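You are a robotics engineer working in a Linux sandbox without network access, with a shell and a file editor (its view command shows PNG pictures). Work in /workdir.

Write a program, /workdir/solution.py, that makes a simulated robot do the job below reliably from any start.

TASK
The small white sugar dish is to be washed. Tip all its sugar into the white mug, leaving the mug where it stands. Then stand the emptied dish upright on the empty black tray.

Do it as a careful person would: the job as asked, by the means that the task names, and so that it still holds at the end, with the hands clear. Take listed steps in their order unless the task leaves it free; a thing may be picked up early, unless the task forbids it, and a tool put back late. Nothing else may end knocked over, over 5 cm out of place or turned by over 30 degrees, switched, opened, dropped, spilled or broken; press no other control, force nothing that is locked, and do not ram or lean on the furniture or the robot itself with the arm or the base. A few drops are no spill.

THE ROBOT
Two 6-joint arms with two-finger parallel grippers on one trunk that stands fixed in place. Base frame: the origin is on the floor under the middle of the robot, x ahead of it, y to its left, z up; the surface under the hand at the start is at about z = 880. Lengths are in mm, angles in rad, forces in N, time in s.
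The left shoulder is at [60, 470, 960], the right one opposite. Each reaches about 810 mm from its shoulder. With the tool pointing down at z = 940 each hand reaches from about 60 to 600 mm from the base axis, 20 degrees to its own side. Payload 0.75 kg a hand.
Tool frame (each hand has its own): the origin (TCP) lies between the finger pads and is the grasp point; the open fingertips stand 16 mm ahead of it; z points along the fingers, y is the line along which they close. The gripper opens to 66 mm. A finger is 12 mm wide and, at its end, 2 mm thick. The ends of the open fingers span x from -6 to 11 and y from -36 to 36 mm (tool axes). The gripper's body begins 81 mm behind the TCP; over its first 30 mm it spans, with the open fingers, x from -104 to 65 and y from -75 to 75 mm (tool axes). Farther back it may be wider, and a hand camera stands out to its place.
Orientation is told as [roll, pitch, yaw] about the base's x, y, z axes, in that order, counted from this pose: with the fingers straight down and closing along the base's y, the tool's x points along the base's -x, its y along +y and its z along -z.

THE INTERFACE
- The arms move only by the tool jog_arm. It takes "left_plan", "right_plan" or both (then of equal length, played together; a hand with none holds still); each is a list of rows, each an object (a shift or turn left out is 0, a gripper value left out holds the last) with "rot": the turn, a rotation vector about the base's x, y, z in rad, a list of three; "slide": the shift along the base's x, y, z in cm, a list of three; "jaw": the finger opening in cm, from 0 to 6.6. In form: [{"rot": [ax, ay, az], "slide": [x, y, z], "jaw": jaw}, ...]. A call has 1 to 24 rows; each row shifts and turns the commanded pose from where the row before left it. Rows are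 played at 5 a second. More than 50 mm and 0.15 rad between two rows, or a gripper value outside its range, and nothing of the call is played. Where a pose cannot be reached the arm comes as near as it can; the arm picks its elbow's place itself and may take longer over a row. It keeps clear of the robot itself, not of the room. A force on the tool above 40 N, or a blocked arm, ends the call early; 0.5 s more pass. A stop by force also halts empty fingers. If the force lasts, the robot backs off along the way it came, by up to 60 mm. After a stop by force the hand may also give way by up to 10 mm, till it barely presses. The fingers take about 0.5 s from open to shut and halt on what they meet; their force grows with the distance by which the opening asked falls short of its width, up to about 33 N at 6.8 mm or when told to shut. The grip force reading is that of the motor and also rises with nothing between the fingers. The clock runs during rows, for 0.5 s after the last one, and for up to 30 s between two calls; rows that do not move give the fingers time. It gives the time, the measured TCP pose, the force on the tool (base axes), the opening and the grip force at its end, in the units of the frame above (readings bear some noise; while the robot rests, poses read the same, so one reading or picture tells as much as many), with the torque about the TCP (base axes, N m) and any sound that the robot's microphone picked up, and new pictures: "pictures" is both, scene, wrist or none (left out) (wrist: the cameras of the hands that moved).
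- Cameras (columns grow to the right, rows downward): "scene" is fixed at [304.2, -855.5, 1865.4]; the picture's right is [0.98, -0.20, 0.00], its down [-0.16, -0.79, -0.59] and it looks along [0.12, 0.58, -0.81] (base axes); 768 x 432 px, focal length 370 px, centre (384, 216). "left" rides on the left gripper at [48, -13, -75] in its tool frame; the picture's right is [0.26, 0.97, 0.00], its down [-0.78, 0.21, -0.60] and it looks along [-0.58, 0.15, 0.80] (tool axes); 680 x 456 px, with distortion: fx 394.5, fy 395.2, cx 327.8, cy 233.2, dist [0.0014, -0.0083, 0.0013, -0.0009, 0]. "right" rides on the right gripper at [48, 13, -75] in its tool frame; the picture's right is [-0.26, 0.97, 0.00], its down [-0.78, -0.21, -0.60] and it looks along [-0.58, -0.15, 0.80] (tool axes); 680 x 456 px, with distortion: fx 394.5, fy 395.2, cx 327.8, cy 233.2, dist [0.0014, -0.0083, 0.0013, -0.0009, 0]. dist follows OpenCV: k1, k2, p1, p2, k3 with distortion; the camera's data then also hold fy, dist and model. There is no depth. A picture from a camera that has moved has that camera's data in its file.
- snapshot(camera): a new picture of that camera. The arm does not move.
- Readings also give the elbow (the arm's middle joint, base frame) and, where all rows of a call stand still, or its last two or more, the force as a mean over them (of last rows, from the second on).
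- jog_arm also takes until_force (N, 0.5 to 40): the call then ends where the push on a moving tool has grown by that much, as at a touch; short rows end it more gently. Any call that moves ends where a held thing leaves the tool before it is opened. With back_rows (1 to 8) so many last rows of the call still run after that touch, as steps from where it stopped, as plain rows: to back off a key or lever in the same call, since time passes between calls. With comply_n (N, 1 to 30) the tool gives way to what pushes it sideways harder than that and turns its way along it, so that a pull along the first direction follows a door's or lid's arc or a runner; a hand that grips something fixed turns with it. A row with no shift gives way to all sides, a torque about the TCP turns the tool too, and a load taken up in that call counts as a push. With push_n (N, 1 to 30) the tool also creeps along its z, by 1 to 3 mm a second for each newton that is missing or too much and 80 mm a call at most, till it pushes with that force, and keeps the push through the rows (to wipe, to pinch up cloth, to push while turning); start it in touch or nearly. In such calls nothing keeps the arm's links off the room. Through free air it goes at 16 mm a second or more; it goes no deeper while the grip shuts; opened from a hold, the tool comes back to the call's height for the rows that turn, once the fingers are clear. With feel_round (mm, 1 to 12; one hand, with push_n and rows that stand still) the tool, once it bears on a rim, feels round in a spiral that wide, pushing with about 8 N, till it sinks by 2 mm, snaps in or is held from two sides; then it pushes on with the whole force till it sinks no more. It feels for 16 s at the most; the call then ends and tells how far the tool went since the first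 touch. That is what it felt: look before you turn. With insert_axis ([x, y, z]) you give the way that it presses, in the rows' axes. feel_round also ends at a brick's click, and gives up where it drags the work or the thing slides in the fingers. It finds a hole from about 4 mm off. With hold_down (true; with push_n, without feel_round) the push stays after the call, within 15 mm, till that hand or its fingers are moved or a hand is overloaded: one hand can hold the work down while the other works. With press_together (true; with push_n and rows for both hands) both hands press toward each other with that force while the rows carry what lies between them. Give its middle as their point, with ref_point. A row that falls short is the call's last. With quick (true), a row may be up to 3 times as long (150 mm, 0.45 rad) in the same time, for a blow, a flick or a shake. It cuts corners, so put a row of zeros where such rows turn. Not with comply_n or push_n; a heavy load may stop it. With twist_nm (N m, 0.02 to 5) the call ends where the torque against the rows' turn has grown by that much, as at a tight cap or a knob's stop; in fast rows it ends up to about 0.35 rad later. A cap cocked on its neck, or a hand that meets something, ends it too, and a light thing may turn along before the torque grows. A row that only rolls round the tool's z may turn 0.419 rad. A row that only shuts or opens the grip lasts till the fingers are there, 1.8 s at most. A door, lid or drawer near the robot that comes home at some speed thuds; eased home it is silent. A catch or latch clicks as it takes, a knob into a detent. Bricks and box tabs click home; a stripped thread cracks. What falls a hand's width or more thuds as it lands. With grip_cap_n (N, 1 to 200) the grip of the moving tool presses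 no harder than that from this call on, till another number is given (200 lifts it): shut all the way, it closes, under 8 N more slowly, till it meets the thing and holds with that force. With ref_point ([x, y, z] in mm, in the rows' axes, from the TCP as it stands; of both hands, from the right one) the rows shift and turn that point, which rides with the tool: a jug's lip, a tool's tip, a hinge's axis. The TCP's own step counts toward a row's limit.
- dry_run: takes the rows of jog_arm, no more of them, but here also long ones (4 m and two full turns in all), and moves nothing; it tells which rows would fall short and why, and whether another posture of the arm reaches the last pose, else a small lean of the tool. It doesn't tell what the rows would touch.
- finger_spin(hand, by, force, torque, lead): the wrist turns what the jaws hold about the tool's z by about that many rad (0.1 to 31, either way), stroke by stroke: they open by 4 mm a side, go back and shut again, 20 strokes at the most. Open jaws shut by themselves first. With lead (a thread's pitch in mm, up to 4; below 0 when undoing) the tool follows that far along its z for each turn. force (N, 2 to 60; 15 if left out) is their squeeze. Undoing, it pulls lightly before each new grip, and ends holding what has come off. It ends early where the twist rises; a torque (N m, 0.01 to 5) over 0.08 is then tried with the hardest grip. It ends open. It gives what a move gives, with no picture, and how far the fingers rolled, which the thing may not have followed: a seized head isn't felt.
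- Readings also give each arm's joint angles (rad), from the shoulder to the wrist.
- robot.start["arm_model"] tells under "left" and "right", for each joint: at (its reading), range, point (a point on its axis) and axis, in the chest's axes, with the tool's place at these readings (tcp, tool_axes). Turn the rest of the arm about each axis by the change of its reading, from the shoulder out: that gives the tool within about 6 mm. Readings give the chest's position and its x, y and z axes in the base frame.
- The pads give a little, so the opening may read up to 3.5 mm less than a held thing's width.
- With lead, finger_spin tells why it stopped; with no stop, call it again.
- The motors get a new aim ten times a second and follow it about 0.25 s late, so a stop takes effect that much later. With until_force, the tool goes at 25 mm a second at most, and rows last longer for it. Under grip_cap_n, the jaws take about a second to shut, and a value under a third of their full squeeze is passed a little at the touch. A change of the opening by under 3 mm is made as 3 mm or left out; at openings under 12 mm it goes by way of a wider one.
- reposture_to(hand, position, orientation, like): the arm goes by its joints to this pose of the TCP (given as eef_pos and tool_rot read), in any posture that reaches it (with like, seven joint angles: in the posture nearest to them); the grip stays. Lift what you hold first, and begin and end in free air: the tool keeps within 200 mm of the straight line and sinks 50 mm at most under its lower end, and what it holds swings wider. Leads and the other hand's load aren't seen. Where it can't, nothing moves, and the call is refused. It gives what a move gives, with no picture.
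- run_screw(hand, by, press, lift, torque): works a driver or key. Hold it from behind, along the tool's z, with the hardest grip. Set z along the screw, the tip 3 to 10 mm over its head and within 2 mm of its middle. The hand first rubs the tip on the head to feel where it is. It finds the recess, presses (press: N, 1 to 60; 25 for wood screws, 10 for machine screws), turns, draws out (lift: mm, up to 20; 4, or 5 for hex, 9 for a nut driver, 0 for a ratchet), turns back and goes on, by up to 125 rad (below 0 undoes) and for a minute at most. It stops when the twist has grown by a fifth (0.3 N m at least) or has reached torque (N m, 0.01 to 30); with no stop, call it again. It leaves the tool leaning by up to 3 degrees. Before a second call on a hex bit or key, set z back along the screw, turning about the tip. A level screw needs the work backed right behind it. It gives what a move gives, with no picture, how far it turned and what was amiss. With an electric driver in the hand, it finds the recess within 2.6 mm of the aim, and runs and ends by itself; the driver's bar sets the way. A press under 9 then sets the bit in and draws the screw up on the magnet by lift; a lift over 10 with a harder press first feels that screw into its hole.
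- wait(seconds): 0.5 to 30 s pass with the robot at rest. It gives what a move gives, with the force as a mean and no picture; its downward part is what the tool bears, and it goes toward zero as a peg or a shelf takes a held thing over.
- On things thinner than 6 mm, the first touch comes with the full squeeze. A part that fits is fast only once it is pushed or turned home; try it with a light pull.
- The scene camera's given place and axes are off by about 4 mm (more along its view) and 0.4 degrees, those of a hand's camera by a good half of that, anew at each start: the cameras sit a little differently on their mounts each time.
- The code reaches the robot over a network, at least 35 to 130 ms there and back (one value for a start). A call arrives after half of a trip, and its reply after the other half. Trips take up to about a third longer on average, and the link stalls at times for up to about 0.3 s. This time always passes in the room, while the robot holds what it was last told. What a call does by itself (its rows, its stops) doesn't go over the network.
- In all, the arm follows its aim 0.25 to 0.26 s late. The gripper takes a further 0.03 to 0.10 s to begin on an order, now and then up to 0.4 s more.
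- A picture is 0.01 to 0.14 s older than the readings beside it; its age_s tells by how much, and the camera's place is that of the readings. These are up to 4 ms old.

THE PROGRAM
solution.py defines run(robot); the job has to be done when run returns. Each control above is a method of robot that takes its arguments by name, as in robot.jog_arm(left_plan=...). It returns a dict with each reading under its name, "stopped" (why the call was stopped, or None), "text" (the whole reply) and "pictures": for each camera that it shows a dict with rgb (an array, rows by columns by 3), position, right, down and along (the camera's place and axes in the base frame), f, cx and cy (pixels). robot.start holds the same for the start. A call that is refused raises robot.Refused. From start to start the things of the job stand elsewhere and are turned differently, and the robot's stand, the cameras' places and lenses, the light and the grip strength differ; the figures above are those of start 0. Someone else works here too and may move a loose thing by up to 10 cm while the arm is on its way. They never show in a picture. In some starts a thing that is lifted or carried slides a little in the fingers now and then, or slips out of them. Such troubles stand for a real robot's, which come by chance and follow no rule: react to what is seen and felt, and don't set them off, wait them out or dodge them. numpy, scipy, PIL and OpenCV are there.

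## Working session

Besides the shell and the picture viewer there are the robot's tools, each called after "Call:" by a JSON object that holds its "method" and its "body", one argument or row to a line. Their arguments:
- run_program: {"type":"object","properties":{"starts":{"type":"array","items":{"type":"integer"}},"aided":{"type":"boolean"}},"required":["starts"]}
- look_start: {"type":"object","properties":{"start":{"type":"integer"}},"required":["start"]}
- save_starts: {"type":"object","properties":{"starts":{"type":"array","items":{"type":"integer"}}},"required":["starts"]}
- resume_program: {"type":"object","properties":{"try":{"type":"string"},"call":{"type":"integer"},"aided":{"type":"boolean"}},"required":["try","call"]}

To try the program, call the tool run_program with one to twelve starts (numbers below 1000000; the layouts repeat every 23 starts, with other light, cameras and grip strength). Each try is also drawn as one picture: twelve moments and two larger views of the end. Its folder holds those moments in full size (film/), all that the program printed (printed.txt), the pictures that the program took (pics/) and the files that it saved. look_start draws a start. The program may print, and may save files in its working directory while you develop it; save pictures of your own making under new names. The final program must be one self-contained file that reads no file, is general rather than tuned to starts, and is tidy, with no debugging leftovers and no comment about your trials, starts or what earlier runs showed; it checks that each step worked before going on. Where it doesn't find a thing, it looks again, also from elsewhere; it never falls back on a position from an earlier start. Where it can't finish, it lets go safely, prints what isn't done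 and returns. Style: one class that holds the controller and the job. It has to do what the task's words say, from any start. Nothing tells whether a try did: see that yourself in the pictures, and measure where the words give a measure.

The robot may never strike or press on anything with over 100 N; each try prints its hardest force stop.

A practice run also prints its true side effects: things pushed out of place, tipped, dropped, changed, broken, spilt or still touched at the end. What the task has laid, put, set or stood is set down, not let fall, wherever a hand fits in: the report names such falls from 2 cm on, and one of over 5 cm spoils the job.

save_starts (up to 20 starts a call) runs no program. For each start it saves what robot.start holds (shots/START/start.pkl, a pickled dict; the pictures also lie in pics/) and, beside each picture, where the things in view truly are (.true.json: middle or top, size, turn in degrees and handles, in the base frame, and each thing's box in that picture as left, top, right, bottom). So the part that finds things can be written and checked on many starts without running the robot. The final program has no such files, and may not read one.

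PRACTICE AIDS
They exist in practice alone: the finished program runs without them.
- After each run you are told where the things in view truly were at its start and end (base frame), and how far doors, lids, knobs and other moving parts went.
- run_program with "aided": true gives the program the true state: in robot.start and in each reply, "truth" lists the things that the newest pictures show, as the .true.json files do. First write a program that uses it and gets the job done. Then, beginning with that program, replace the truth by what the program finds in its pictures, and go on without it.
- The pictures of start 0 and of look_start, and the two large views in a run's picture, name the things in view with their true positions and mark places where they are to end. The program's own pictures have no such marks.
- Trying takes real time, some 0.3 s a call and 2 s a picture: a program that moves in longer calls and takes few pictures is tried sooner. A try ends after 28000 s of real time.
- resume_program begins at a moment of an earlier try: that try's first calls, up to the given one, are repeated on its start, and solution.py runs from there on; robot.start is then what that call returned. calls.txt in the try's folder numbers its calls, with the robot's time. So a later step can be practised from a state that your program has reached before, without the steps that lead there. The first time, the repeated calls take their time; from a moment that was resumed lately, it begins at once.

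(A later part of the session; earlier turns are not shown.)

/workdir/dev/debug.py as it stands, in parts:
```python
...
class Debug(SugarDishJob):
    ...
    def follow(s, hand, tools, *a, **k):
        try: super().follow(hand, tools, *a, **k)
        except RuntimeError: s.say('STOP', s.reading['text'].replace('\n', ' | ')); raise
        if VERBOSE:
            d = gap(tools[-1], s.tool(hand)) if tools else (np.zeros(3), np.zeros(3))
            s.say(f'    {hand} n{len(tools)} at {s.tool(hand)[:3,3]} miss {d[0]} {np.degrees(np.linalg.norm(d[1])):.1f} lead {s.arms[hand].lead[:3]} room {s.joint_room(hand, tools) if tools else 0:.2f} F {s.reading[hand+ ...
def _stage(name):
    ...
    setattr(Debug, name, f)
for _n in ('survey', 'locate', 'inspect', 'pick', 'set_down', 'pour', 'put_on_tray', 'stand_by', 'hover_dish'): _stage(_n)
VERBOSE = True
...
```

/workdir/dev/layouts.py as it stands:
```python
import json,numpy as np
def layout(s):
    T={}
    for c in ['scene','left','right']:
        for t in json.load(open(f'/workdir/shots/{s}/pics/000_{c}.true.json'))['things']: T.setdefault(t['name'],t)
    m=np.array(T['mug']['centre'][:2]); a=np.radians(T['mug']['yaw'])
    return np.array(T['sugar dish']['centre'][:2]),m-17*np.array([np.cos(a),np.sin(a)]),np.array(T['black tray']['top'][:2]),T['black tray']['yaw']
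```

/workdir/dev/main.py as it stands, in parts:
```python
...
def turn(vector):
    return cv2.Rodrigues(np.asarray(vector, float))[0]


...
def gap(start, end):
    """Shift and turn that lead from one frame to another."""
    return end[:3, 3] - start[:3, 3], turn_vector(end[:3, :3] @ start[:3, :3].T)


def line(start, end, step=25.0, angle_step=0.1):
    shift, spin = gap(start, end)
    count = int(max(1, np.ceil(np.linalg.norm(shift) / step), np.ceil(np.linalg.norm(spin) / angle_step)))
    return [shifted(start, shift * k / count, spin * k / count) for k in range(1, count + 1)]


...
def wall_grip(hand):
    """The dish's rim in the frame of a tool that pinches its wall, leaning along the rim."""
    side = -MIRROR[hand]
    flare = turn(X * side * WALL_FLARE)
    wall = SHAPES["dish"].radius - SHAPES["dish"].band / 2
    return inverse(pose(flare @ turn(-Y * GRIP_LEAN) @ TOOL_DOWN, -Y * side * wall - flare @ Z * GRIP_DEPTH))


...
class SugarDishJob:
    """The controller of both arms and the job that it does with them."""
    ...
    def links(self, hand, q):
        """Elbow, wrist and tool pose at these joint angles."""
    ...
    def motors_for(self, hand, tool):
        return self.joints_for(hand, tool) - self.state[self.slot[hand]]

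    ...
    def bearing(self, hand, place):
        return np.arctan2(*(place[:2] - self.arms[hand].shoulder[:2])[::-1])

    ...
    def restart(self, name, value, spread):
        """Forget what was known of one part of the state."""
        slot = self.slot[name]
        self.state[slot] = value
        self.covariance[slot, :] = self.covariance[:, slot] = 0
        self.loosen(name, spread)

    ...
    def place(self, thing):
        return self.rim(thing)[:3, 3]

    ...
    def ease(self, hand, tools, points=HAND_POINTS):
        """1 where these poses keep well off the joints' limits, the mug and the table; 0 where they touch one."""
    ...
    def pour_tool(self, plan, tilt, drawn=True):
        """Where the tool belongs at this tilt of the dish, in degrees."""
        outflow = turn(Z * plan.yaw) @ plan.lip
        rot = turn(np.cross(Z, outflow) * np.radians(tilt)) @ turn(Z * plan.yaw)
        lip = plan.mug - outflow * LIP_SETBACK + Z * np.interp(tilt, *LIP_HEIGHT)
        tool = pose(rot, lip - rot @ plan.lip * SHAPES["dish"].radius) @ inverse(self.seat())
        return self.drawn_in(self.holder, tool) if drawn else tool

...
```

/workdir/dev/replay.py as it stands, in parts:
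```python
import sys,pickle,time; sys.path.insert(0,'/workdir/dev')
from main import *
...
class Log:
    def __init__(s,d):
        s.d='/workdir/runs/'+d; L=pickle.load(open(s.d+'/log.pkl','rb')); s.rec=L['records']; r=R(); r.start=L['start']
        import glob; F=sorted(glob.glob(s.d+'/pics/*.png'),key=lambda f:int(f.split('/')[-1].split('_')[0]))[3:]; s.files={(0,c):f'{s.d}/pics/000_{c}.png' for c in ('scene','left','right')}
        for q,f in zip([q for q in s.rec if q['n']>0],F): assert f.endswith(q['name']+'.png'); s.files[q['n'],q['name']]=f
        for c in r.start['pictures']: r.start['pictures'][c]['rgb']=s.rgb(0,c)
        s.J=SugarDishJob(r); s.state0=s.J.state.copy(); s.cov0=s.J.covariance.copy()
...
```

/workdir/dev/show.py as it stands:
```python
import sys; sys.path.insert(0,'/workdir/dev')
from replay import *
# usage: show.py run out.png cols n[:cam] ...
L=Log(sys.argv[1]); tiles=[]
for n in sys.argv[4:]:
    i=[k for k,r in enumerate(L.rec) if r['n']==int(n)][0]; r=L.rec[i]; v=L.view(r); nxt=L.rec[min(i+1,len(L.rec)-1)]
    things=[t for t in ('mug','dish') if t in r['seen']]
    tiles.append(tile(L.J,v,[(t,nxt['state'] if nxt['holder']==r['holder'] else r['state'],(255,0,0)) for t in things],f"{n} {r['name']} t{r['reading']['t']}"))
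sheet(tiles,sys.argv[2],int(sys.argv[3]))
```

View /tmp/a.png

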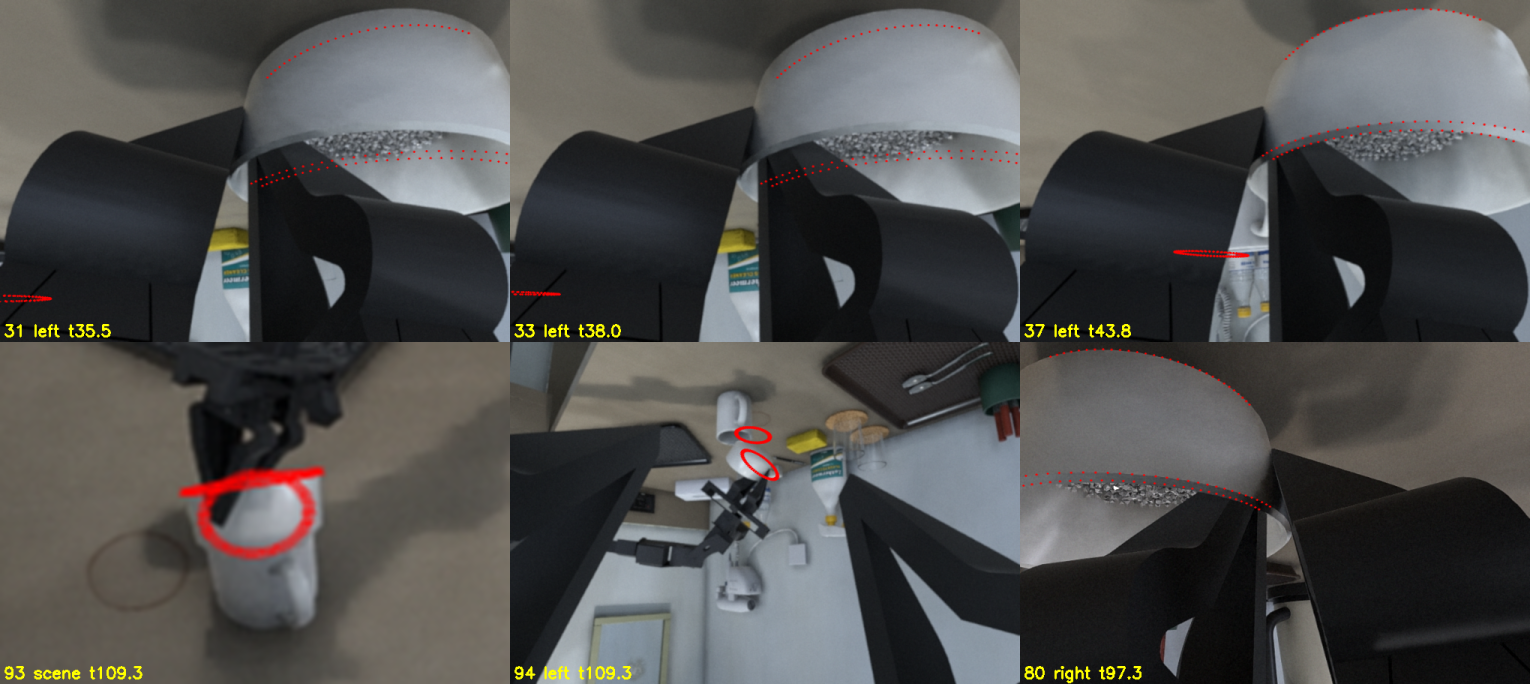

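```bash
cd /workdir && cat > dev/fr.py <<'E'
import sys,glob; sys.path.insert(0,'/workdir/dev')
from replay import *
import matplotlib; matplotlib.use('Agg'); import matplotlib.pyplot as plt
D=[]
for d in sorted(glob.glob('runs/011_*')):
    L=Log(d.split('/')[1]); J=L.J; C=pickle.load(open(d+'/log.pkl','rb'))['calls']; stopped=False
    for c in C:
        h=c['hand']; r=c['reading']
        if r['stopped']: stopped=True
        if stopped or h!='right': continue
        q=c['q']; T=J.links(h,q)[2]
        Jm=np.array([np.concatenate(gap(T,J.links(h,q+1e-5*e)[2]))/1e-5 for e in np.eye(6)]).T; Jm[:3]/=1000
        tau=Jm.T@np.concatenate([r[h+'_ft_force'],r[h+'_moment']])
        el,wr,_=J.links(h,q); sh=J.arms[h].shoulder
        D.append(dict(s=int(d.split('start')[1]),e=c['q_cmd']-q,tau=tau,head=c['heading'],q=q,hold=c['holder']==h,dq=q-c['before'],rt=np.hypot(*(T[:2,3]-sh[:2])),rw=np.hypot(*(wr-sh)[:2]),re=np.hypot(*(el-sh)[:2]),n=len(c['rows']),stage=c['stage'],F=np.linalg.norm(r[h+'_ft_force'])))
pickle.dump(D,open('/tmp/D.pkl','wb'))
g=lambda k:np.array([d[k] for d in D])
f,a=plt.subplots(3,6,figsize=(20,11))
for j in range(6):
    a[0,j].scatter(g('e')[:,j],g('tau')[:,j],c=g('s'),s=6,cmap='tab20'); a[0,j].set_title(f'q{j+1}: tau vs cmd-q')
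    a[1,j].scatter(g('rw'),g('e')[:,j],c=g('head')[:,j],s=6,cmap='coolwarm'); a[1,j].set_title('cmd-q vs wrist reach')
    a[2,j].scatter(g('rw'),g('tau')[:,j],c=g('head')[:,j],s=6,cmap='coolwarm'); a[2,j].set_title('tau vs wrist reach')
plt.tight_layout(); plt.savefig('/tmp/a.png',dpi=78)
print(J.arms['right'].crank,J.arms['right'].upper,J.arms['right'].fore,J.arms['right'].hand)
E
python dev/fr.py
```

```text
Traceback (most recent call last):
  File "/workdir/dev/fr.py", line 3, in <module>
    import matplotlib; matplotlib.use('Agg'); import matplotlib.pyplot as plt
    ^^^^^^^^^^^^^^^^^
ModuleNotFoundError: No module named 'matplotlib'
```

View /tmp/a.png

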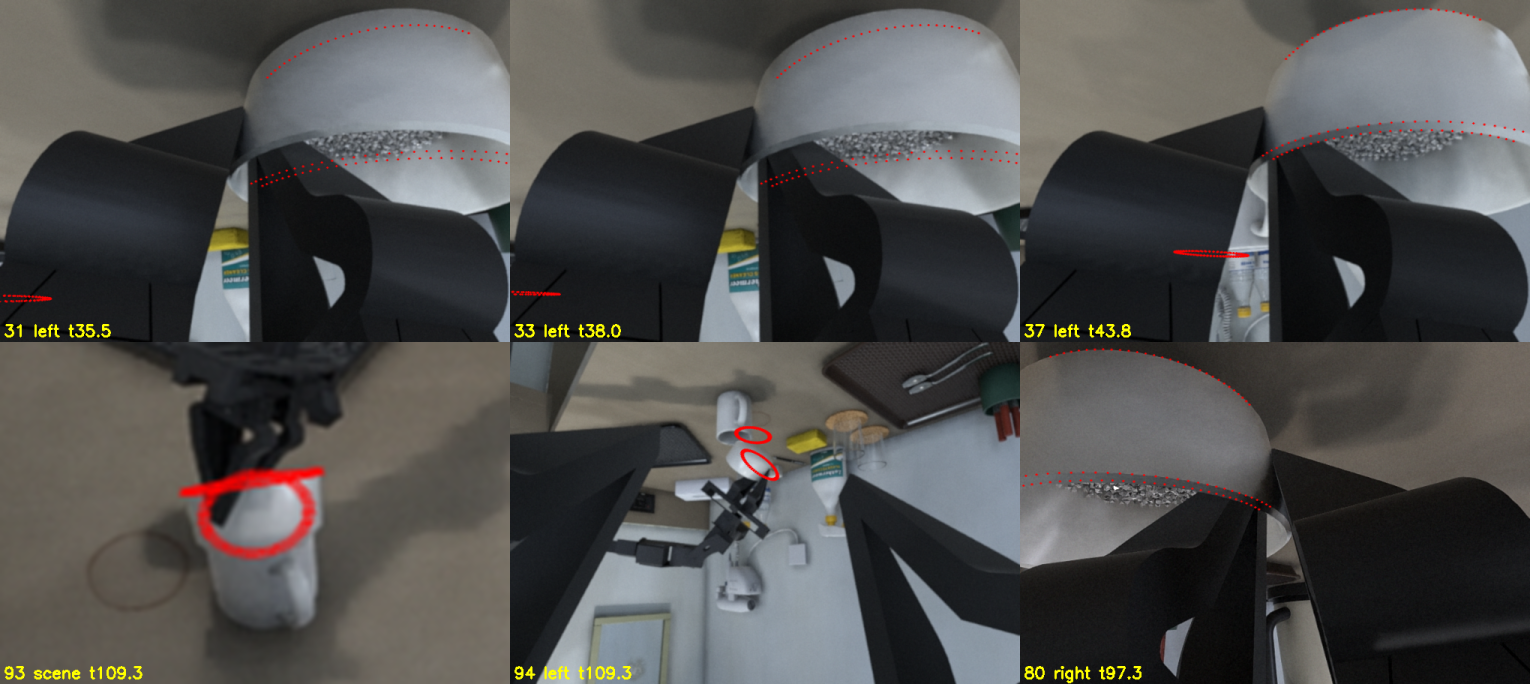

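```bash
cd /workdir && cat > dev/plot.py <<'E'
import cv2,numpy as np
def scatter(x,y,c=None,title='',w=260,h=250):
    im=np.full((h,w,3),255,np.uint8); x=np.asarray(x,float); y=np.asarray(y,float)
    x0,x1=np.percentile(x,[0,100]); y0,y1=np.percentile(y,[0.3,99.7]); 
    U=lambda v:int(10+(v-x0)/(x1-x0+1e-12)*(w-20)); V=lambda v:int(h-16-(v-y0)/(y1-y0+1e-12)*(h-44))
    if x0<0<x1: cv2.line(im,(U(0),20),(U(0),h),(200,200,200))
    if y0<0<y1: cv2.line(im,(0,V(0)),(w,V(0)),(200,200,200))
    c=np.zeros(len(x)) if c is None else np.asarray(c,float); col=cv2.applyColorMap(((c-c.min())/(np.ptp(c)+1e-9)*200+27).astype(np.uint8)[:,None],cv2.COLORMAP_JET)[:,0]
    for a,b,k in zip(x,y,col): cv2.circle(im,(U(a),V(b)),1,tuple(int(v) for v in k),-1)
    cv2.putText(im,title,(3,11),0,0.38,(0,0,0)); cv2.putText(im,f'y {y0:.3g}..{y1:.3g}',(3,24),0,0.38,(0,0,0)); cv2.putText(im,f'x {x0:.3g}..{x1:.3g}',(3,h-3),0,0.38,(0,0,0)); cv2.rectangle(im,(0,0),(w-1,h-1),(0,0,0)); return im
def grid(rows,name): cv2.imwrite(name,np.vstack([np.hstack(r) for r in rows]))
E
python - <<'E'
s=open('/workdir/dev/fr.py').read()
s=s.replace("import matplotlib; matplotlib.use('Agg'); import matplotlib.pyplot as plt","from plot import *")
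s=s[:s.index("f,a=plt")]+"""grid([[scatter(g('e')[:,j],g('tau')[:,j],g('s'),f'q{j+1}: tau vs cmd-q') for j in range(6)],[scatter(g('rw'),g('e')[:,j],g('head')[:,j],'cmd-q vs wrist reach') for j in range(6)],[scatter(g('rw'),g('tau')[:,j],g('head')[:,j],'tau vs wrist reach') for j in range(6)]],'/tmp/a.png')
print(J.arms['right'].crank,J.arms['right'].upper,J.arms['right'].fore,J.arms['right'].hand)
"""
open('/workdir/dev/fr.py','w').write(s)
E
python dev/fr.py
```

```text
0.1959724815459947 305.8605891578711 300.06634266441813 199.81000975927105
```

View /tmp/a.png

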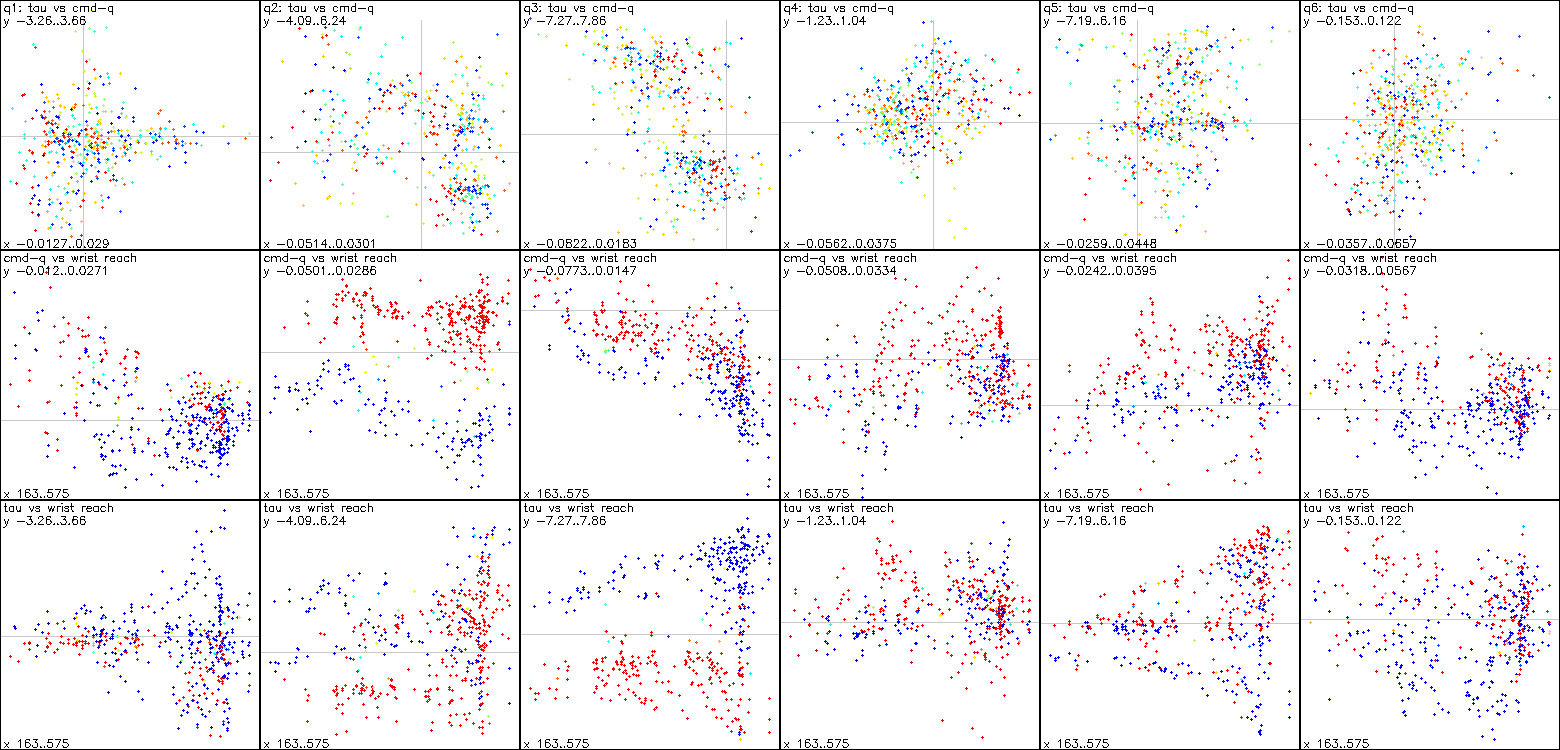

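```bash
cd /workdir && cat > dev/fr2.py <<'E'
import sys,glob; sys.path.insert(0,'/workdir/dev')
from replay import *
from plot import *
np.set_printoptions(precision=4)
D=[]
for d in sorted(glob.glob('runs/011_*')):
    L=Log(d.split('/')[1]); J=L.J; C=pickle.load(open(d+'/log.pkl','rb'))['calls']; stopped=False
    for c in C:
        h=c['hand']; r=c['reading']
        if r['stopped']: stopped=True
        if stopped or h!='right': continue
        q=c['q']; el,wr,T=J.links(h,q); sh=J.arms[h].shoulder
        Jm=np.array([np.concatenate(gap(T,J.links(h,q+1e-5*e)[2]))/1e-5 for e in np.eye(6)]).T
        Jw=np.array([(J.links(h,q+1e-5*e)[1]-wr)/1e-5 for e in np.eye(6)]).T/1000
        Je=np.array([(J.links(h,q+1e-5*e)[0]-el)/1e-5 for e in np.eye(6)]).T/1000
        F=np.array(r[h+'_ft_force'])
        D.append(dict(s=int(d.split('start')[1]),e=c['q_cmd']-q,tau=Jw.T@F,taut=Jm[:3].T@F/1000,head=c['heading'],q=q,hold=c['holder']==h,dq=q-c['before'],Ji=np.linalg.inv(Jm),gt=Jm[2]/1000,gw=Jw[2],ge=Je[2],n=len(c['rows']),stage=c['stage'],F=np.linalg.norm(F),w=r[h+'_width'],call=c['n']))
pickle.dump(D,open('/tmp/D.pkl','wb'))
g=lambda k:np.array([d[k] for d in D])
grid([[scatter(g('e')[:,j],g('tau')[:,j],g('head')[:,j],f'q{j+1}: wrist-J tau vs cmd-q',w=390) for j in range(3)]+[scatter(g('q')[:,2],g('F'),g('head')[:,2],'F vs q3',w=390)],
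      [scatter(g('gw')[:,j],g('tau')[:,j],g('head')[:,j],f'q{j+1}: tau vs lever',w=390) for j in range(3)]+[scatter(g('q')[:,2],g('F'),g('head')[:,1],'F vs q3, colour head2',w=390)]],'/tmp/a.png')
E
python dev/fr2.py
```

```text
(no output)
```

View /tmp/a.png

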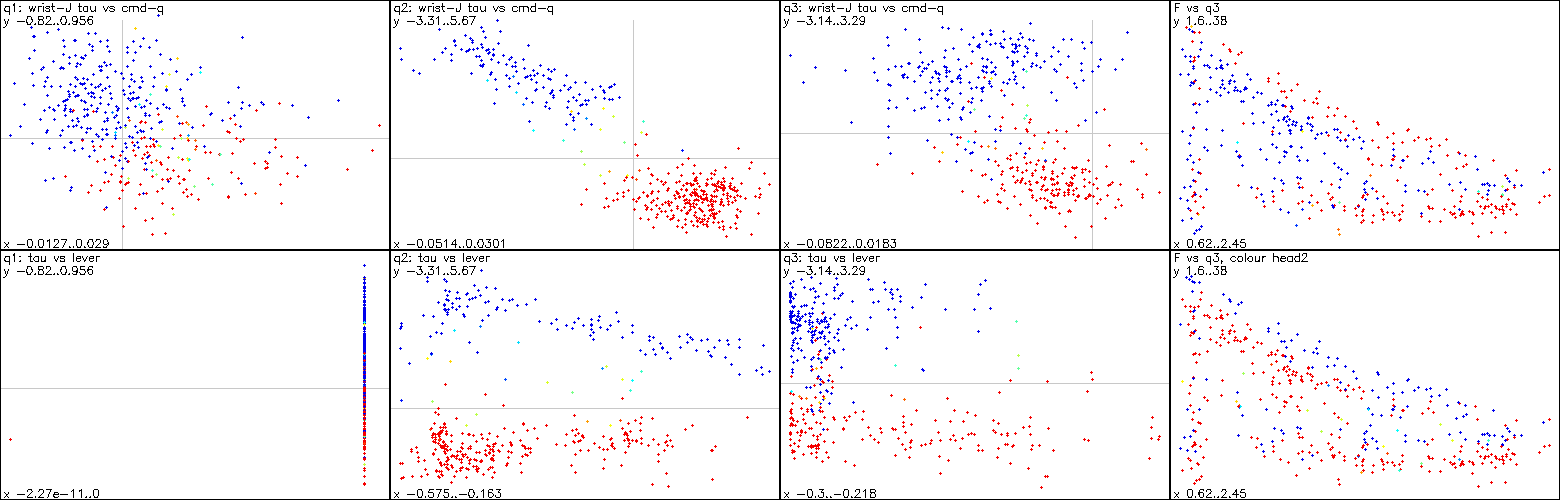

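```bash
cd /workdir && cat > dev/fr3.py <<'E'
import pickle,numpy as np
np.set_printoptions(precision=4,suppress=True,linewidth=200)
D=pickle.load(open('/tmp/D.pkl','rb')); D=[d for d in D if d['stage']!='set_down' and d['n']>0]
g=lambda k:np.array([d[k] for d in D])
e,h,Ji,S,hold,dq=g('e'),g('head'),g('Ji'),g('s'),g('hold')*1.0,g('dq'); gt,gw,ge=g('gt'),g('gw'),g('ge')
runs=sorted(set(S)); N=len(D)
def fit(feats,names,verbose=True,perrun=None):
    # feats: (N,6,K)
    K=feats.shape[2]; A=np.zeros((N,6,6*K+6*len(runs)))
    for j in range(6): A[:,j,j*K:(j+1)*K]=feats[:,j]
    for i in range(N): r=runs.index(S[i]); A[i,:,6*K+6*r:6*K+6*r+6]=Ji[i]*[1,1,1,.002,.002,.002]
    w=(np.abs(h)>0.99)*(np.abs(dq)>0.004)*1.0
    for it in range(4):
        Aw=(A*w[...,None]).reshape(N*6,-1); x=np.linalg.solve(Aw.T@Aw+1e-8*np.eye(Aw.shape[1]),Aw.T@(e*w).ravel()); res=e-A@x
        w=(np.abs(h)>0.99)*(np.abs(dq)>0.004)/np.sqrt(1+(res/0.005)**2)
    ok=w>0
    print(names); 
    for j in range(6): print(j+1,x[j*K:(j+1)*K],'rms %.4f'%np.sqrt(np.mean(res[ok[:,j],j]**2)),'all %.4f'%res[:,j].std())
    cart=np.einsum('nij,nj->ni',np.linalg.inv(Ji),res); print('cart rms',cart.std(0),'p99',np.percentile(abs(cart),99,axis=0))
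    return x,res,ok
one=np.ones((N,6))
x,res,ok=fit(np.stack([one,h],2),'1 h')
x,res,ok=fit(np.stack([one,h,gt,h*abs(gt)],2),'1 h gt h|gt|')
x,res,ok=fit(np.stack([one,h,gw,h*abs(gw)],2),'1 h gw h|gw|')
x,res,ok=fit(np.stack([one,h,gt,h*abs(gt),gt*hold[:,None]],2),'1 h gt h|gt| gt*hold')
print(x[30:].reshape(-1,6).round(1))
for r in runs:
    m=(S==r); print(r,[ (np.round(res[m&ok[:,j]&(h[:,j]>0),j].mean()*1000,1),np.round(res[m&ok[:,j]&(h[:,j]<0),j].mean()*1000,1)) for j in (1,2,3,4)].__repr__().replace('np.float64',''))
E
python dev/fr3.py
```

```text
1 h
1 [-0.0019  0.0037] rms 0.0053 all 0.0052
2 [-0.0185  0.021 ] rms 0.0087 all 0.0083
3 [-0.0142  0.0095] rms 0.0110 all 0.0107
4 [-0.0006  0.0022] rms 0.0105 all 0.0102
5 [0.018  0.0039] rms 0.0099 all 0.0095
6 [0.0024 0.0014] rms 0.0095 all 0.0093
cart rms [2.1515 1.4898 4.1273 0.0092 0.0091 0.0056] p99 [ 6.1028  4.0193 12.2436  0.0246  0.0255  0.0154]
1 h gt h|gt|
1 [-0.0031  0.0037 -0.      0.    ] rms 0.0051 all 0.0051
2 [0.0144 0.0067 0.0626 0.0263] rms 0.0060 all 0.0063
3 [-0.011   0.009   0.0048 -0.0009] rms 0.0106 all 0.0103
4 [ 0.0003  0.0024 -0.0126  0.005 ] rms 0.0106 all 0.0103
5 [ 0.0187  0.0029  0.0275 -0.0024] rms 0.0096 all 0.0093
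6 [ 0.002   0.0015 -0.      0.    ] rms 0.0096 all 0.0095
cart rms [1.7794 1.3445 3.0975 0.0083 0.0076 0.0056] p99 [ 4.8014  3.3878 10.2533  0.0212  0.0191  0.0145]
1 h gw h|gw|
1 [-0.0026  0.0038 -0.      0.    ] rms 0.0052 all 0.0052
2 [0.01   0.007  0.0659 0.0327] rms 0.0059 all 0.0064
3 [ 0.0461 -0.0436  0.2019  0.1776] rms 0.0106 all 0.0103
4 [-0.0007  0.0021  0.      0.    ] rms 0.0106 all 0.0103
5 [0.0179 0.0037 0.     0.    ] rms 0.0098 all 0.0094
6 [0.0023 0.0014 0.     0.    ] rms 0.0096 all 0.0095
cart rms [1.8028 1.4575 3.3029 0.0082 0.0078 0.0057] p99 [ 5.0318  3.7258 10.5542  0.0205  0.0194  0.0151]
1 h gt h|gt| gt*hold
1 [-0.0039  0.0035 -0.      0.      0.    ] rms 0.0049 all 0.0050
2 [0.0165 0.0077 0.0638 0.0241 0.0006] rms 0.0060 all 0.0063
3 [-0.0112  0.0084 -0.0004  0.0027  0.0095] rms 0.0104 all 0.0101
4 [ 0.0006  0.0064 -0.0473 -0.0684  0.0953] rms 0.0103 all 0.0103
5 [ 0.0191  0.0027  0.0604 -0.0044 -0.0367] rms 0.0095 all 0.0092
6 [ 0.0019  0.0016 -0.      0.      0.    ] rms 0.0096 all 0.0095
cart rms [1.6965 1.3496 2.9834 0.0085 0.0078 0.0054] p99 [4.6673 3.4366 8.9758 0.0222 0.0193 0.0144]
[[ 2.1  2.7 -0.2  0.2 -4.2  1.4]
 [ 2.5  3.3 -1.9 -0.9 -5.9  0.6]
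 [ 2.   2.8 -2.7 -1.6 -5.4 -0.4]
 [ 2.6  3.3 -1.4 -0.1 -5.6  0.2]
 [ 2.1  2.1 -2.5 -1.7 -4.3  2.4]
 [ 2.8  3.2 -1.3 -0.3 -6.7 -0.5]
 [ 1.2  4.5 -1.2  0.7 -5.1  0.2]
 [ 3.1  4.3 -0.6  3.8 -6.5 -3.7]
 [ 1.1  4.7 -1.6  3.9 -2.9  2.5]
 [ 2.3  3.1 -1.3 -0.5 -6.4  0.7]
 [ 0.3  1.4 -0.4  0.4 -3.9  1.4]
 [-0.7  1.9 -1.6  3.1 -2.2  3.1]]
6 [((-0.2), (-0.3)), ((-1.8), (3.7)), ((4.7), (0.8)), ((-2.2), (0.1))]
7 [((-2.8), (0.0)), ((-4.2), (6.6)), ((-0.1), (0.7)), ((-4.8), (4.4))]
8 [((-1.8), (-1.9)), ((0.3), (-0.8)), ((2.0), (1.5)), ((-2.8), (-1.2))]
11 [((-2.8), (0.1)), ((-0.7), (4.4)), ((-0.4), (1.5)), ((-4.2), (0.4))]
12 [((-0.9), (-3.1)), ((0.3), (-1.6)), ((2.8), (1.3)), ((-0.1), (-0.8))]
13 [((-0.4), (-0.6)), ((-1.1), (6.1)), ((2.4), (0.5)), ((-3.7), (-0.5))]
14 [((-3.4), (nan)), ((3.9), (2.1)), ((-2.2), (2.3)), ((0.8), (-0.6))]
15 [((-0.5), (2.5)), ((1.3), (4.9)), ((-0.6), (3.1)), ((3.0), (-2.3))]
17 [((-0.2), (-1.1)), ((-4.0), (4.1)), ((-2.1), (-4.5)), ((-0.5), (1.4))]
19 [((1.2), (2.4)), ((1.5), (2.0)), ((2.2), (-0.3)), ((-2.2), (-1.9))]
20 [((0.6), (-1.8)), ((0.5), (-4.1)), ((2.5), (1.4)), ((-3.1), (-1.9))]
21 [((-1.1), (1.4)), ((-1.2), (-4.5)), ((2.9), (0.7)), ((-1.6), (-0.3))]/workdir/dev/fr3.py:28: RuntimeWarning: Mean of empty slice.
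  m=(S==r); print(r,[ (np.round(res[m&ok[:,j]&(h[:,j]>0),j].mean()*1000,1),np.round(res[m&ok[:,j]&(h[:,j]<0),j].mean()*1000,1)) for j in (1,2,3,4)].__repr__().replace('np.float64',''))
numpy/_core/_methods.py:144: RuntimeWarning: invalid value encountered in scalar divide
  ret = ret.dtype.type(ret / rcount)
```

```bash
cd /workdir && cat >> dev/fr3.py <<'E'
print('--- next-call misses')
Jm=np.linalg.inv(Ji)
def evalm(model,gain,name):
    M=[]
    for r in runs:
        lead=np.zeros(6)
        for i in np.where(S==r)[0]:
            need=Jm[i]@(e[i]-model[i]); miss=need-lead; lead=lead+gain*miss
            if D[i]['n']>2: M.append(miss)
    M=np.array(M); print(name,gain,'rms',M.std(0)[:3].round(1),np.degrees(np.linalg.norm(M[:,3:],axis=1)).mean().round(2),'p99',np.percentile(abs(M[:,:3]),99,axis=0).round(1),'max',abs(M[:,:3]).max(0).round(1))
old=h*[0.004, 0.014, 0.005, 0.003, 0.004, 0.003]
evalm(old,1,'old')
reach=-gt[:,1]
for c0,c1,s1,f3 in ((0.0067,0.0263,-0.0626,0.009),(0.005,0.03,-0.06,0.009),(0.0,0.038,-0.06,0.009),(0.0,0.038,-0.036,0.009),(0.0067,0.0263,-0.0626,0.006)):
    m=h*[0.0037,0,f3,0.0024,0.003,0.0015]; m[:,1]=s1*(reach-0.25)+h[:,1]*(c0+c1*reach); m[:,2]-=0.011
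    for gain in (1,0.7,0.5): evalm(m,gain,(c0,c1,s1,f3))
E
python dev/fr3.py 2>/dev/null | sed -n '/next-call/,$p'
```

```text
--- next-call misses
old 1 rms [1.8 1.6 5.1] 0.74 p99 [ 4.6  4.4 18.2] max [ 5.2  5.4 19.7]
(0.0067, 0.0263, -0.0626, 0.009) 1 rms [1.6 1.6 3.9] 0.69 p99 [ 4.2  4.4 14.7] max [ 4.7  5.1 20.2]
(0.0067, 0.0263, -0.0626, 0.009) 0.7 rms [1.4 1.4 3.5] 0.63 p99 [ 3.8  3.9 13.3] max [ 4.3  4.8 20.5]
(0.0067, 0.0263, -0.0626, 0.009) 0.5 rms [1.3 1.3 3.3] 0.64 p99 [ 3.7  3.7 11.8] max [ 4.3  4.6 20.5]
(0.005, 0.03, -0.06, 0.009) 1 rms [1.6 1.6 4.1] 0.69 p99 [ 4.3  4.4 15.4] max [ 4.9  5.1 21.3]
(0.005, 0.03, -0.06, 0.009) 0.7 rms [1.4 1.4 3.6] 0.63 p99 [ 3.8  3.9 13.7] max [ 4.5  4.8 21.5]
(0.005, 0.03, -0.06, 0.009) 0.5 rms [1.3 1.3 3.4] 0.64 p99 [ 3.7  3.8 12.1] max [ 4.4  4.6 21.4]
(0.0, 0.038, -0.06, 0.009) 1 rms [1.6 1.6 4. ] 0.69 p99 [ 4.4  4.4 15.7] max [ 5.5  4.9 21.9]
(0.0, 0.038, -0.06, 0.009) 0.7 rms [1.4 1.4 3.6] 0.63 p99 [ 3.7  3.9 13.7] max [ 5.1  4.6 22.1]
(0.0, 0.038, -0.06, 0.009) 0.5 rms [1.3 1.3 3.4] 0.64 p99 [ 3.6  3.7 12.1] max [ 5.1  4.4 22. ]
(0.0, 0.038, -0.036, 0.009) 1 rms [1.7 1.7 4.3] 0.69 p99 [ 4.6  4.6 15.6] max [ 5.5  5.2 21.8]
(0.0, 0.038, -0.036, 0.009) 0.7 rms [1.5 1.5 3.8] 0.63 p99 [ 3.8  4.  14.6] max [ 5.1  4.8 22. ]
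(0.0, 0.038, -0.036, 0.009) 0.5 rms [1.4 1.4 3.7] 0.64 p99 [ 3.6  3.9 12.2] max [ 5.1  4.5 21.8]
(0.0067, 0.0263, -0.0626, 0.006) 1 rms [1.5 1.5 3.7] 0.65 p99 [ 3.9  4.2 14.1] max [ 4.7  5.3 20.2]
(0.0067, 0.0263, -0.0626, 0.006) 0.7 rms [1.3 1.3 3.4] 0.61 p99 [ 3.5  3.9 13. ] max [ 4.4  4.8 20.5]
(0.0067, 0.0263, -0.0626, 0.006) 0.5 rms [1.3 1.3 3.2] 0.62 p99 [ 3.3  3.8 11.9] max [ 4.3  4.5 20.4]
```

```bash
cd /workdir && cat >> dev/fr3.py <<'E'
print('--- outliers')
m=h*[0.0037,0,0.007,0.0024,0.003,0.0015]; m[:,1]=-0.0626*(reach-0.25)+h[:,1]*(0.0067+0.0263*reach); m[:,2]-=0.011
need=np.einsum('nij,nj->ni',Jm,e-m)
for r in runs: need[S==r]-=np.median(need[S==r],0)
print('open-loop rms',need.std(0))
for i in np.where(abs(need[:,2])>7.5)[0]: d=D[i]; print(d['s'],d['call'],d['stage'],'n',d['n'],'need',need[i,:3].round(1),'h',h[i,1:3].round(1),'dq',dq[i,1:3].round(3),'e',e[i,1:3].round(3),'tau',d['tau'][1:3].round(1),'q3 %.2f'%d['q'][2],'reach %.2f'%reach[i],d['hold'])
E
python dev/fr3.py 2>/dev/null | sed -n '/outliers/,$p'
```

```text
--- outliers
open-loop rms [1.1877 1.112  3.0929 0.0098 0.0076 0.0088]
11 70 locate n 6 need [-0.4 -1.2  8.6] h [ 0.4 -1. ] dq [-0.013 -0.314] e [-0.014 -0.038] tau [2.  2.6] q3 0.90 reach 0.61 True
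12 66 locate n 6 need [ 0.7 -0.   8.9] h [ 0.3 -1. ] dq [-0.012 -0.299] e [-0.006 -0.06 ] tau [2.2 2.3] q3 0.63 reach 0.64 True
13 29 pick n 7 need [  0.2  -0.7 -14.9] h [-1. -1.] dq [ 0.003 -0.073] e [-0.012 -0.04 ] tau [1.9 2.6] q3 0.75 reach 0.67 True
14 29 pick n 7 need [  0.5  -0.1 -20.8] h [-0.9 -1. ] dq [ 0.002 -0.092] e [ 0.011 -0.075] tau [0.3 2.1] q3 0.62 reach 0.68 True
15 30 pick n 2 need [  1.3  -1.5 -12. ] h [-1.  1.] dq [-0.     0.004] e [-0.023 -0.022] tau [ 2.6 -1.1] q3 0.69 reach 0.68 False
17 66 pick n 2 need [-0.5 -0.2 -7.8] h [-1.   0.5] dq [-0.002  0.003] e [-0.022 -0.019] tau [2.4 0.5] q3 1.27 reach 0.59 False
17 79 pick n 7 need [-1.   0.4 -8.2] h [-1. -1.] dq [-0.    -0.049] e [-0.025 -0.029] tau [3.2 2.9] q3 1.09 reach 0.63 True
17 116 locate n 6 need [-0.5  1.  13.1] h [1. 1.] dq [-0.02   0.067] e [ 0.003 -0.043] tau [ 1.  -0.4] q3 0.72 reach 0.64 True
6 71 stand_by n 9 need [-0.9  0.3  8.2] h [1. 1.] dq [-0.003  0.083] e [ 0.001 -0.019] tau [ 0.1 -1.4] q3 1.52 reach 0.60 True
7 23 pick n 2 need [-1.1 -0.6 -9.9] h [-0.8 -1. ] dq [-0.001 -0.006] e [-0.013 -0.021] tau [1.2 1.7] q3 1.50 reach 0.57 False
7 58 locate n 8 need [-1.3  0.4  8.9] h [1. 1.] dq [0.    0.061] e [ 0.001 -0.019] tau [ 0.6 -1.4] q3 1.37 reach 0.61 True
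8 34 locate n 6 need [1.  1.2 7.8] h [ 1. -1.] dq [-0.001 -0.332] e [ 0.026 -0.082] tau [-0.2  2.4] q3 0.71 reach 0.64 True
```

```bash
cd /workdir && cat dev/t11.py; cat dev/t18.py; cat dev/t16.py
```

```text
import sys,pickle,time; sys.path.insert(0,'/workdir/dev')
from main import *
from layouts import layout
np.set_printoptions(linewidth=220,suppress=True,precision=0)
class R: pass
for s in range(int(sys.argv[1]),int(sys.argv[2])):
    r=R(); r.start=pickle.load(open(f'/workdir/shots/{s}/start.pkl','rb')); J=SugarDishJob(r)
    d,m,t,yaw=layout(s); J.restart('dish',[*d,0],[1,1,1]); J.restart('mug',[*m,0],[1,1,1]); J.seen={'dish','mug'}
    o=f'{s:2d} d{d} m{m}'; t0=time.time()
    for h in HANDS:
        e,T=J.plan_stand(h,J.place('dish'),wall_grip(h)); D=T@wall_grip(h); o+=f' {h} {e:5.2f} sw{np.degrees(np.arctan2(D[1,0],D[0,0])-J.bearing(h,d)):4.0f}'
        if h=='right': er=e
    if er<=0.45:
        v=J.view_of('scene',r.start['pictures']['scene'])
        try: sp=J.plan_pass('left',J.place('dish'),wall_grip('left'),v); o+=f' spot {sp[:2]} bare {J.bare_share(v,[sp])[0]:.2f} e {J.plan_stand("right",sp,wall_grip("right"))[0]:.2f}'
        except RuntimeError as e: o+=' NOSPOT'
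    o+=' %.1fs'%(time.time()-t0); t0=time.time()
    J.holder='right'; J.grip=wall_grip('right'); p=J.plan_pour('right'); T=[J.pour_tool(p,a) for a in range(0,132,5)]
    o+=' | pour swing %.0f lip %.0f draw %.0f ease %.2f room %.2f xmax %.0f' % (np.degrees(p.yaw - J.bearing('right', p.mug)), np.degrees(np.arctan2(p.lip[1], p.lip[0])), np.linalg.norm(gap(J.pour_tool(p,55),J.pour_tool(p,55,False))[0]), J.ease('right', T), J.joint_room('right', T),max(carry(x,HAND_POINTS)[:,0].max() for x in T))
    e,T=J.plan_stand('right',np.r_[t,929],J.seat()); o+=f' tray {e:.2f}'
    J.holder=None
    if 0: o+=' views '+' '.join('%.2f'%J.joint_room(h,[J.close_view(h,J.place(th),MIRROR[h]*sw,sl)]) for h,th in (('right','mug'),('right' if er>.45 else 'left','dish')) for sw,sl in ((-0.7, 0.45), (0.7, 0.8)))
    print(o,'%.1fs'%(time.time()-t0))

J.holder='right'
for m in [(660,-50),(640,-120),(680,-200),(700,-300),(300,-280),(280,-150),(300,0),(650,-280),(500,50),(560,20),(400,-330)]:
    if sys.argv[1]=='0': break
    J.restart('mug',[*m,0],[1,1,1]); o=f'{m} r {np.hypot(m[0]-60,m[1]+470):.0f}'
    try: p=J.plan_pour('right')
    except RuntimeError: print(o,'none'); continue
    T=[J.pour_tool(p,a) for a in range(0,132,5)]
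    print(o,'pour swing %.0f lip %.0f draw %.0f ease %.2f room %.2f xmax %.0f' % (np.degrees(p.yaw - J.bearing('right', p.mug)), np.degrees(np.arctan2(p.lip[1], p.lip[0])), np.linalg.norm(gap(J.pour_tool(p,55),J.pour_tool(p,55,False))[0]), J.ease('right', T), J.joint_room('right', T),max(carry(x,HAND_POINTS)[:,0].max() for x in T)))
# false locks: put the prior of a thing some way off its true place and see whether the fit at the prior is adopted
from replay import *
rng=np.random.default_rng(0); rows=[]
for d,last in (('008_start1',80),('008_start5',110)):
    L=Log(d); J=L.J
    for r in L.rec:
        if r['n']>last: break
        J.reading=r['reading']; J.tray=r['tray']
        if r['holder']!=J.holder:
            if r['holder']: J.grip,J.holder=wall_grip(r['holder']),r['holder']; J.restart('seat',np.zeros(6),SEAT_AT_GRASP)
            else: J.holder=None; J.restart('dish',[*true_place(r,'dish')[:2]+4,0],[8,8,.5])
        v=L.view(r,False)
        if r['name']==J.holder: J.track_seat(v); continue
        for th in J.seen-({'dish'} if J.holder else set()):
            for k in range(4):
                st=J.state.copy(); a=rng.uniform(0,7); dist=rng.uniform(20,100); J.state[J.slot[th]][:2]+=dist*np.array([np.cos(a),np.sin(a)])
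                cv=J.covariance.copy(); ok=J.sight(v,th); left=np.linalg.norm(J.state[J.slot[th]]-st[J.slot[th]]); J.state,J.covariance=st,cv
                rows.append((ok,left))
                if ok and left>8: print(d,r['n'],r['name'],th,'moved %.0f left %.0f'%(dist,left))
        J.sight_all(v)
rows=np.array(rows); print(len(rows),rows[:,0].mean())
# re-run the estimator over a recorded run with the present code (the motions are the recorded ones)
from replay import *
L=Log(sys.argv[1]); J=L.J; last=int(sys.argv[2]); T=[]; show=[int(i) for i in sys.argv[3].split(',')] if len(sys.argv)>3 else []
fits=[]
def wrap(view,thing,f=J.fit_rim):
    r=f(view,thing); fits.append(f'({np.round(r.parts*100).astype(int)} s{r.shown:.2f} u{r.surprise:.1f})' if r else '(-)'); return r
def wrap2(*a,f=J.ring_candidates):
    r=f(*a); fits.append('ring'+','.join('%.2f'%c[0] for c in r[:2])); return r
J.fit_rim=wrap; J.ring_candidates=wrap2
def err(r,thing):
    c=true_place(r,thing)
    if c is None: return ''
    rim=J.rim(thing); return f"err {carry(rim,-Z*SHAPES[thing].height/2)-c} tilt {np.degrees(np.arccos(min(1,rim[2,2]))):.1f}/{r['truth'][{'dish':'sugar dish'}.get(thing,thing)]['tilt']}"
for r in L.rec:
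    if r['n']>last: break
    J.reading=r['reading']; J.tray=r['tray']
    if r['holder']!=J.holder:
        if r['holder']: J.grip,J.holder=wall_grip(r['holder']),r['holder']; J.restart('seat',np.zeros(6),SEAT_AT_GRASP)
        else: J.holder=None; J.restart('dish',[*true_place(r,'dish')[:2]+4,0],[8,8,.5]); J.state[J.slot['dish']][2]=4*J.on_tray(J.place("dish"))
    v=L.view(r,False)
    if r['n']==0 and r['name']!='scene' and len(J.seen)==2: continue
    if r['name']==J.holder:
        fits.clear(); before=J.state.copy(); ok=J.track_seat(v); print(r['n'],r['name'],'seat',ok,*fits,J.state[J.slot['seat']]*[1,1,1,57.3,57.3,57.3],err(r,'dish'),'grain %.2f'%J.graininess(v))
        if r['n'] in show: T.append(tile(J,v,[('dish',before,(255,0,0)),('dish',J.state,(0,255,0))],str(r['n'])))
        continue
    for th in ('mug','dish'):
        if th=='dish' and J.holder: continue
        fits.clear(); before=J.state.copy(); ok=J.sight(v,th); print(r['n'],r['name'],th,ok,*fits,err(r,th))
        if r['n'] in show and th in J.seen: T.append(tile(J,v,[(th,before,(255,0,0)),(th,J.state,(0,255,0))],str(r['n'])+th,J.unhidden(v,th)))
print(J.state[:12]*1000,J.state[12:24],J.table())
if T: sheet(T,'/tmp/s.png')
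```

```bash
cd /workdir && cat > dev/t19.py <<'E'
import sys,pickle,time; sys.path.insert(0,'/workdir/dev')
from main import *
class R: pass
r=R(); r.start=pickle.load(open('/workdir/shots/0/start.pkl','rb')); J=SugarDishJob(r); J.holder='right'; J.grip=wall_grip('right'); J.seen={'dish','mug'}
print(J.arms['right'].low.round(2),J.arms['right'].high.round(2))
for m in ((588,-60),(500,-130)):
    J.restart('mug',[*m,0],[1,1,1]); mug=J.place('mug'); print(m,'cells: wrist distance at tilt 30/55/73/87/102, least q5, mug ease')
    for sw in (-75,-60,-45,-30,-15,0,15):
        o=f'{sw:4d}'
        for lip in (50,70,90,105):
            p=SimpleNamespace(mug=mug,yaw=J.bearing('right',mug)+np.radians(sw),lip=turn(-Z*np.radians(lip))@X)
            W=[np.linalg.norm((T:=J.pour_tool(p,t,False))[:3,3]-T[:3,2]*200-J.arms['right'].shoulder) for t in (30,55,73,87,102)]
            T=[J.pour_tool(p,t) for t in range(0,132,10)]; Q=np.array([J.motors_for('right',t) for t in T])
            o+=' | '+' '.join('%3.0f'%w for w in W)+' %.2f %5.2f'%(Q[:,4].min(),J.ease('right',T))
        print(o)
E
python dev/t19.py
```

```text
[-3.05 -1.82  0.56 -3.05  0.3  -3.05] [3.05 1.22 3.11 3.05 2.2  3.05]
(588, -60) cells: wrist distance at tilt 30/55/73/87/102, least q5, mug ease
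 -75 | 732 671 624 591 562 0.79  1.00 | 722 641 579 535 497 0.13 -1.40 | 716 630 568 526 493 0.47 -8.33 | 715 635 582 549 527 0.80 -8.33
 -60 | 712 672 641 620 603 1.11  1.00 | 699 631 581 546 516 0.46  0.87 | 689 608 550 510 480 0.13 -8.33 | 685 604 550 516 493 0.50 -8.33
 -45 | 693 676 663 654 648 1.35  0.98 | 677 628 593 569 549 0.80  0.87 | 663 593 543 510 485 0.21 -0.75 | 657 580 528 497 475 0.17 -8.33
 -30 | 676 684 687 691 695 1.38  0.43 | 657 632 613 601 592 1.11  0.87 | 641 587 550 526 507 0.55  0.54 | 632 565 521 494 475 0.17 -1.10
 -15 | 662 693 713 727 739 1.27  0.44 | 643 642 640 639 640 1.27  1.00 | 624 591 568 554 544 0.87  0.54 | 612 561 527 508 494 0.51  0.32
   0 | 652 705 738 760 779 1.16  0.40 | 634 657 670 680 688 1.18  0.63 | 614 604 597 593 590 1.15  0.54 | 600 568 548 536 529 0.82  0.32
  15 | 649 718 760 788 812 1.01 -1.31 | 632 676 703 720 735 1.06  0.39 | 612 625 632 636 641 1.14  0.65 | 597 587 579 576 573 1.13  0.32
(500, -130) cells: wrist distance at tilt 30/55/73/87/102, least q5, mug ease
 -75 | 631 570 522 487 458 0.73  1.00 | 620 539 475 429 389 0.13 -8.33 | 614 528 464 420 384 0.51 -8.33 | 612 532 477 443 420 0.83 -8.33
 -60 | 612 570 539 517 499 1.02  1.00 | 598 530 478 441 409 0.41  0.87 | 587 506 445 403 370 0.21 -8.33 | 583 501 444 409 384 0.54 -8.33
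 -45 | 593 575 560 551 544 1.29  1.00 | 576 527 490 464 444 0.71  0.87 | 562 491 438 403 375 0.15 -1.27 | 555 477 422 388 364 0.25 -8.33
 -30 | 576 582 584 587 590 1.30  1.00 | 557 530 510 497 487 0.97  0.87 | 540 485 445 419 399 0.47  0.54 | 530 461 414 385 364 0.11 -1.62
 -15 | 562 591 609 621 633 1.07  0.34 | 543 540 537 535 535 1.10  0.87 | 524 489 464 449 438 0.74  0.54 | 511 457 421 399 385 0.42  0.32
   0 | 553 603 633 653 672 0.89  0.00 | 534 555 567 575 583 0.92  0.84 | 514 502 493 488 485 0.92  0.54 | 499 465 442 429 421 0.69  0.32
  15 | 549 615 655 681 704 0.80 -1.55 | 533 574 598 615 629 0.82  0.54 | 512 522 528 532 535 0.84  0.54 | 495 483 474 470 467 0.86  0.32
```

```bash
cd /workdir && grep -h "seat --" runs/01[01]_*/printed.txt | cut -c1-200 | head -20; grep -c "seat OK" runs/01[01]_*/printed.txt | awk -F: '{s+=$2} END{print s}'; python dev/show.py 011_start12 /tmp/a.png 3 22 24 && python dev/show.py 011_start11 /tmp/b.png 3 24 26 30 && python -c "
import cv2,numpy as np;im=np.vstack([cv2.imread('/tmp/a.png'),cv2.imread('/tmp/b.png')]);cv2.imwrite('/tmp/a.png',cv2.resize(im,None,fx=.75,fy=.75,interpolation=cv2.INTER_AREA))"
```

```text
[ 27  33.9]   left seat --  ([ 22  60 100] s1.00 u2.1) ([ 3 52 82] s1.00 u2.4) ([28 62 73] s1.00 u2.9) [-0.4  0.1 -0.7  0.   0.   0. ] err [ 3.2 -8.4 -2.6] tilt 0.1/5 w 3.4 grain 0.053
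[ 24  30.4]   left seat --  ([ 17  93 100] s0.94 u2.2) ([  7  76 100] s0.96 u1.7) ([ 13  98 100] s0.97 u1.4) [-0.5  0.1 -0.7  0.   0.   0. ] err [-1.3 -3.1 -2.9] tilt 0.5/4 w 3.5 grain 0.105
[ 22  26.9]   left seat --  ([  2  40 100] s1.00 u1.5) ([22 43 98] s1.00 u1.4) ([30 45 73] s1.00 u2.3) [-0.2  0.  -0.4  0.   0.   0. ] err [ 4.6 -3.3  0.1] tilt 0.2/1 w 4.8 grain 0.000
[ 24  29.5]   left seat --  ([47 52 95] s0.98 u1.8) ([  0  48 100] s1.00 u1.5) ([30 28 75] s1.00 u2.3) [-0.2  0.  -0.4  0.   0.   0. ] err [ 4.4 -2.9 -0.3] tilt 1.1/1 w 4.8 grain 0.000
[ 31  35.5]   left seat --  ([60 40 97] s0.99 u2.5) ([63 43 95] s0.99 u2.3) ([52 27 98] s1.00 u1.8) [-1.   0.2 -1.6  0.   0.   0. ] err [ 1.8 17.2 -3.6] tilt 0.3/10 w 3.2 grain 0.025
[ 33  38.0]   left seat --  ([ 60  47 100] s0.99 u2.6) ([ 62  42 100] s0.99 u2.4) ([47 42 95] s1.00 u2.1) [-1.   0.2 -1.6  0.   0.   0. ] err [ 0.2 16.  -3.9] tilt 1.6/10 w 3.2 grain 0.009
[ 80  97.3]   right seat --  ([ 93  21 100] s0.95 u0.3) ([ 72  21 100] s0.96 u0.9) ([ 9 38 87] s0.99 u2.3) [-0.7  0.2  2.   0.8  1.9 -1.4] err [ 0.9 -1.1 -3.7] tilt 3.3/3 w 3.6 grain 0.215
311
```

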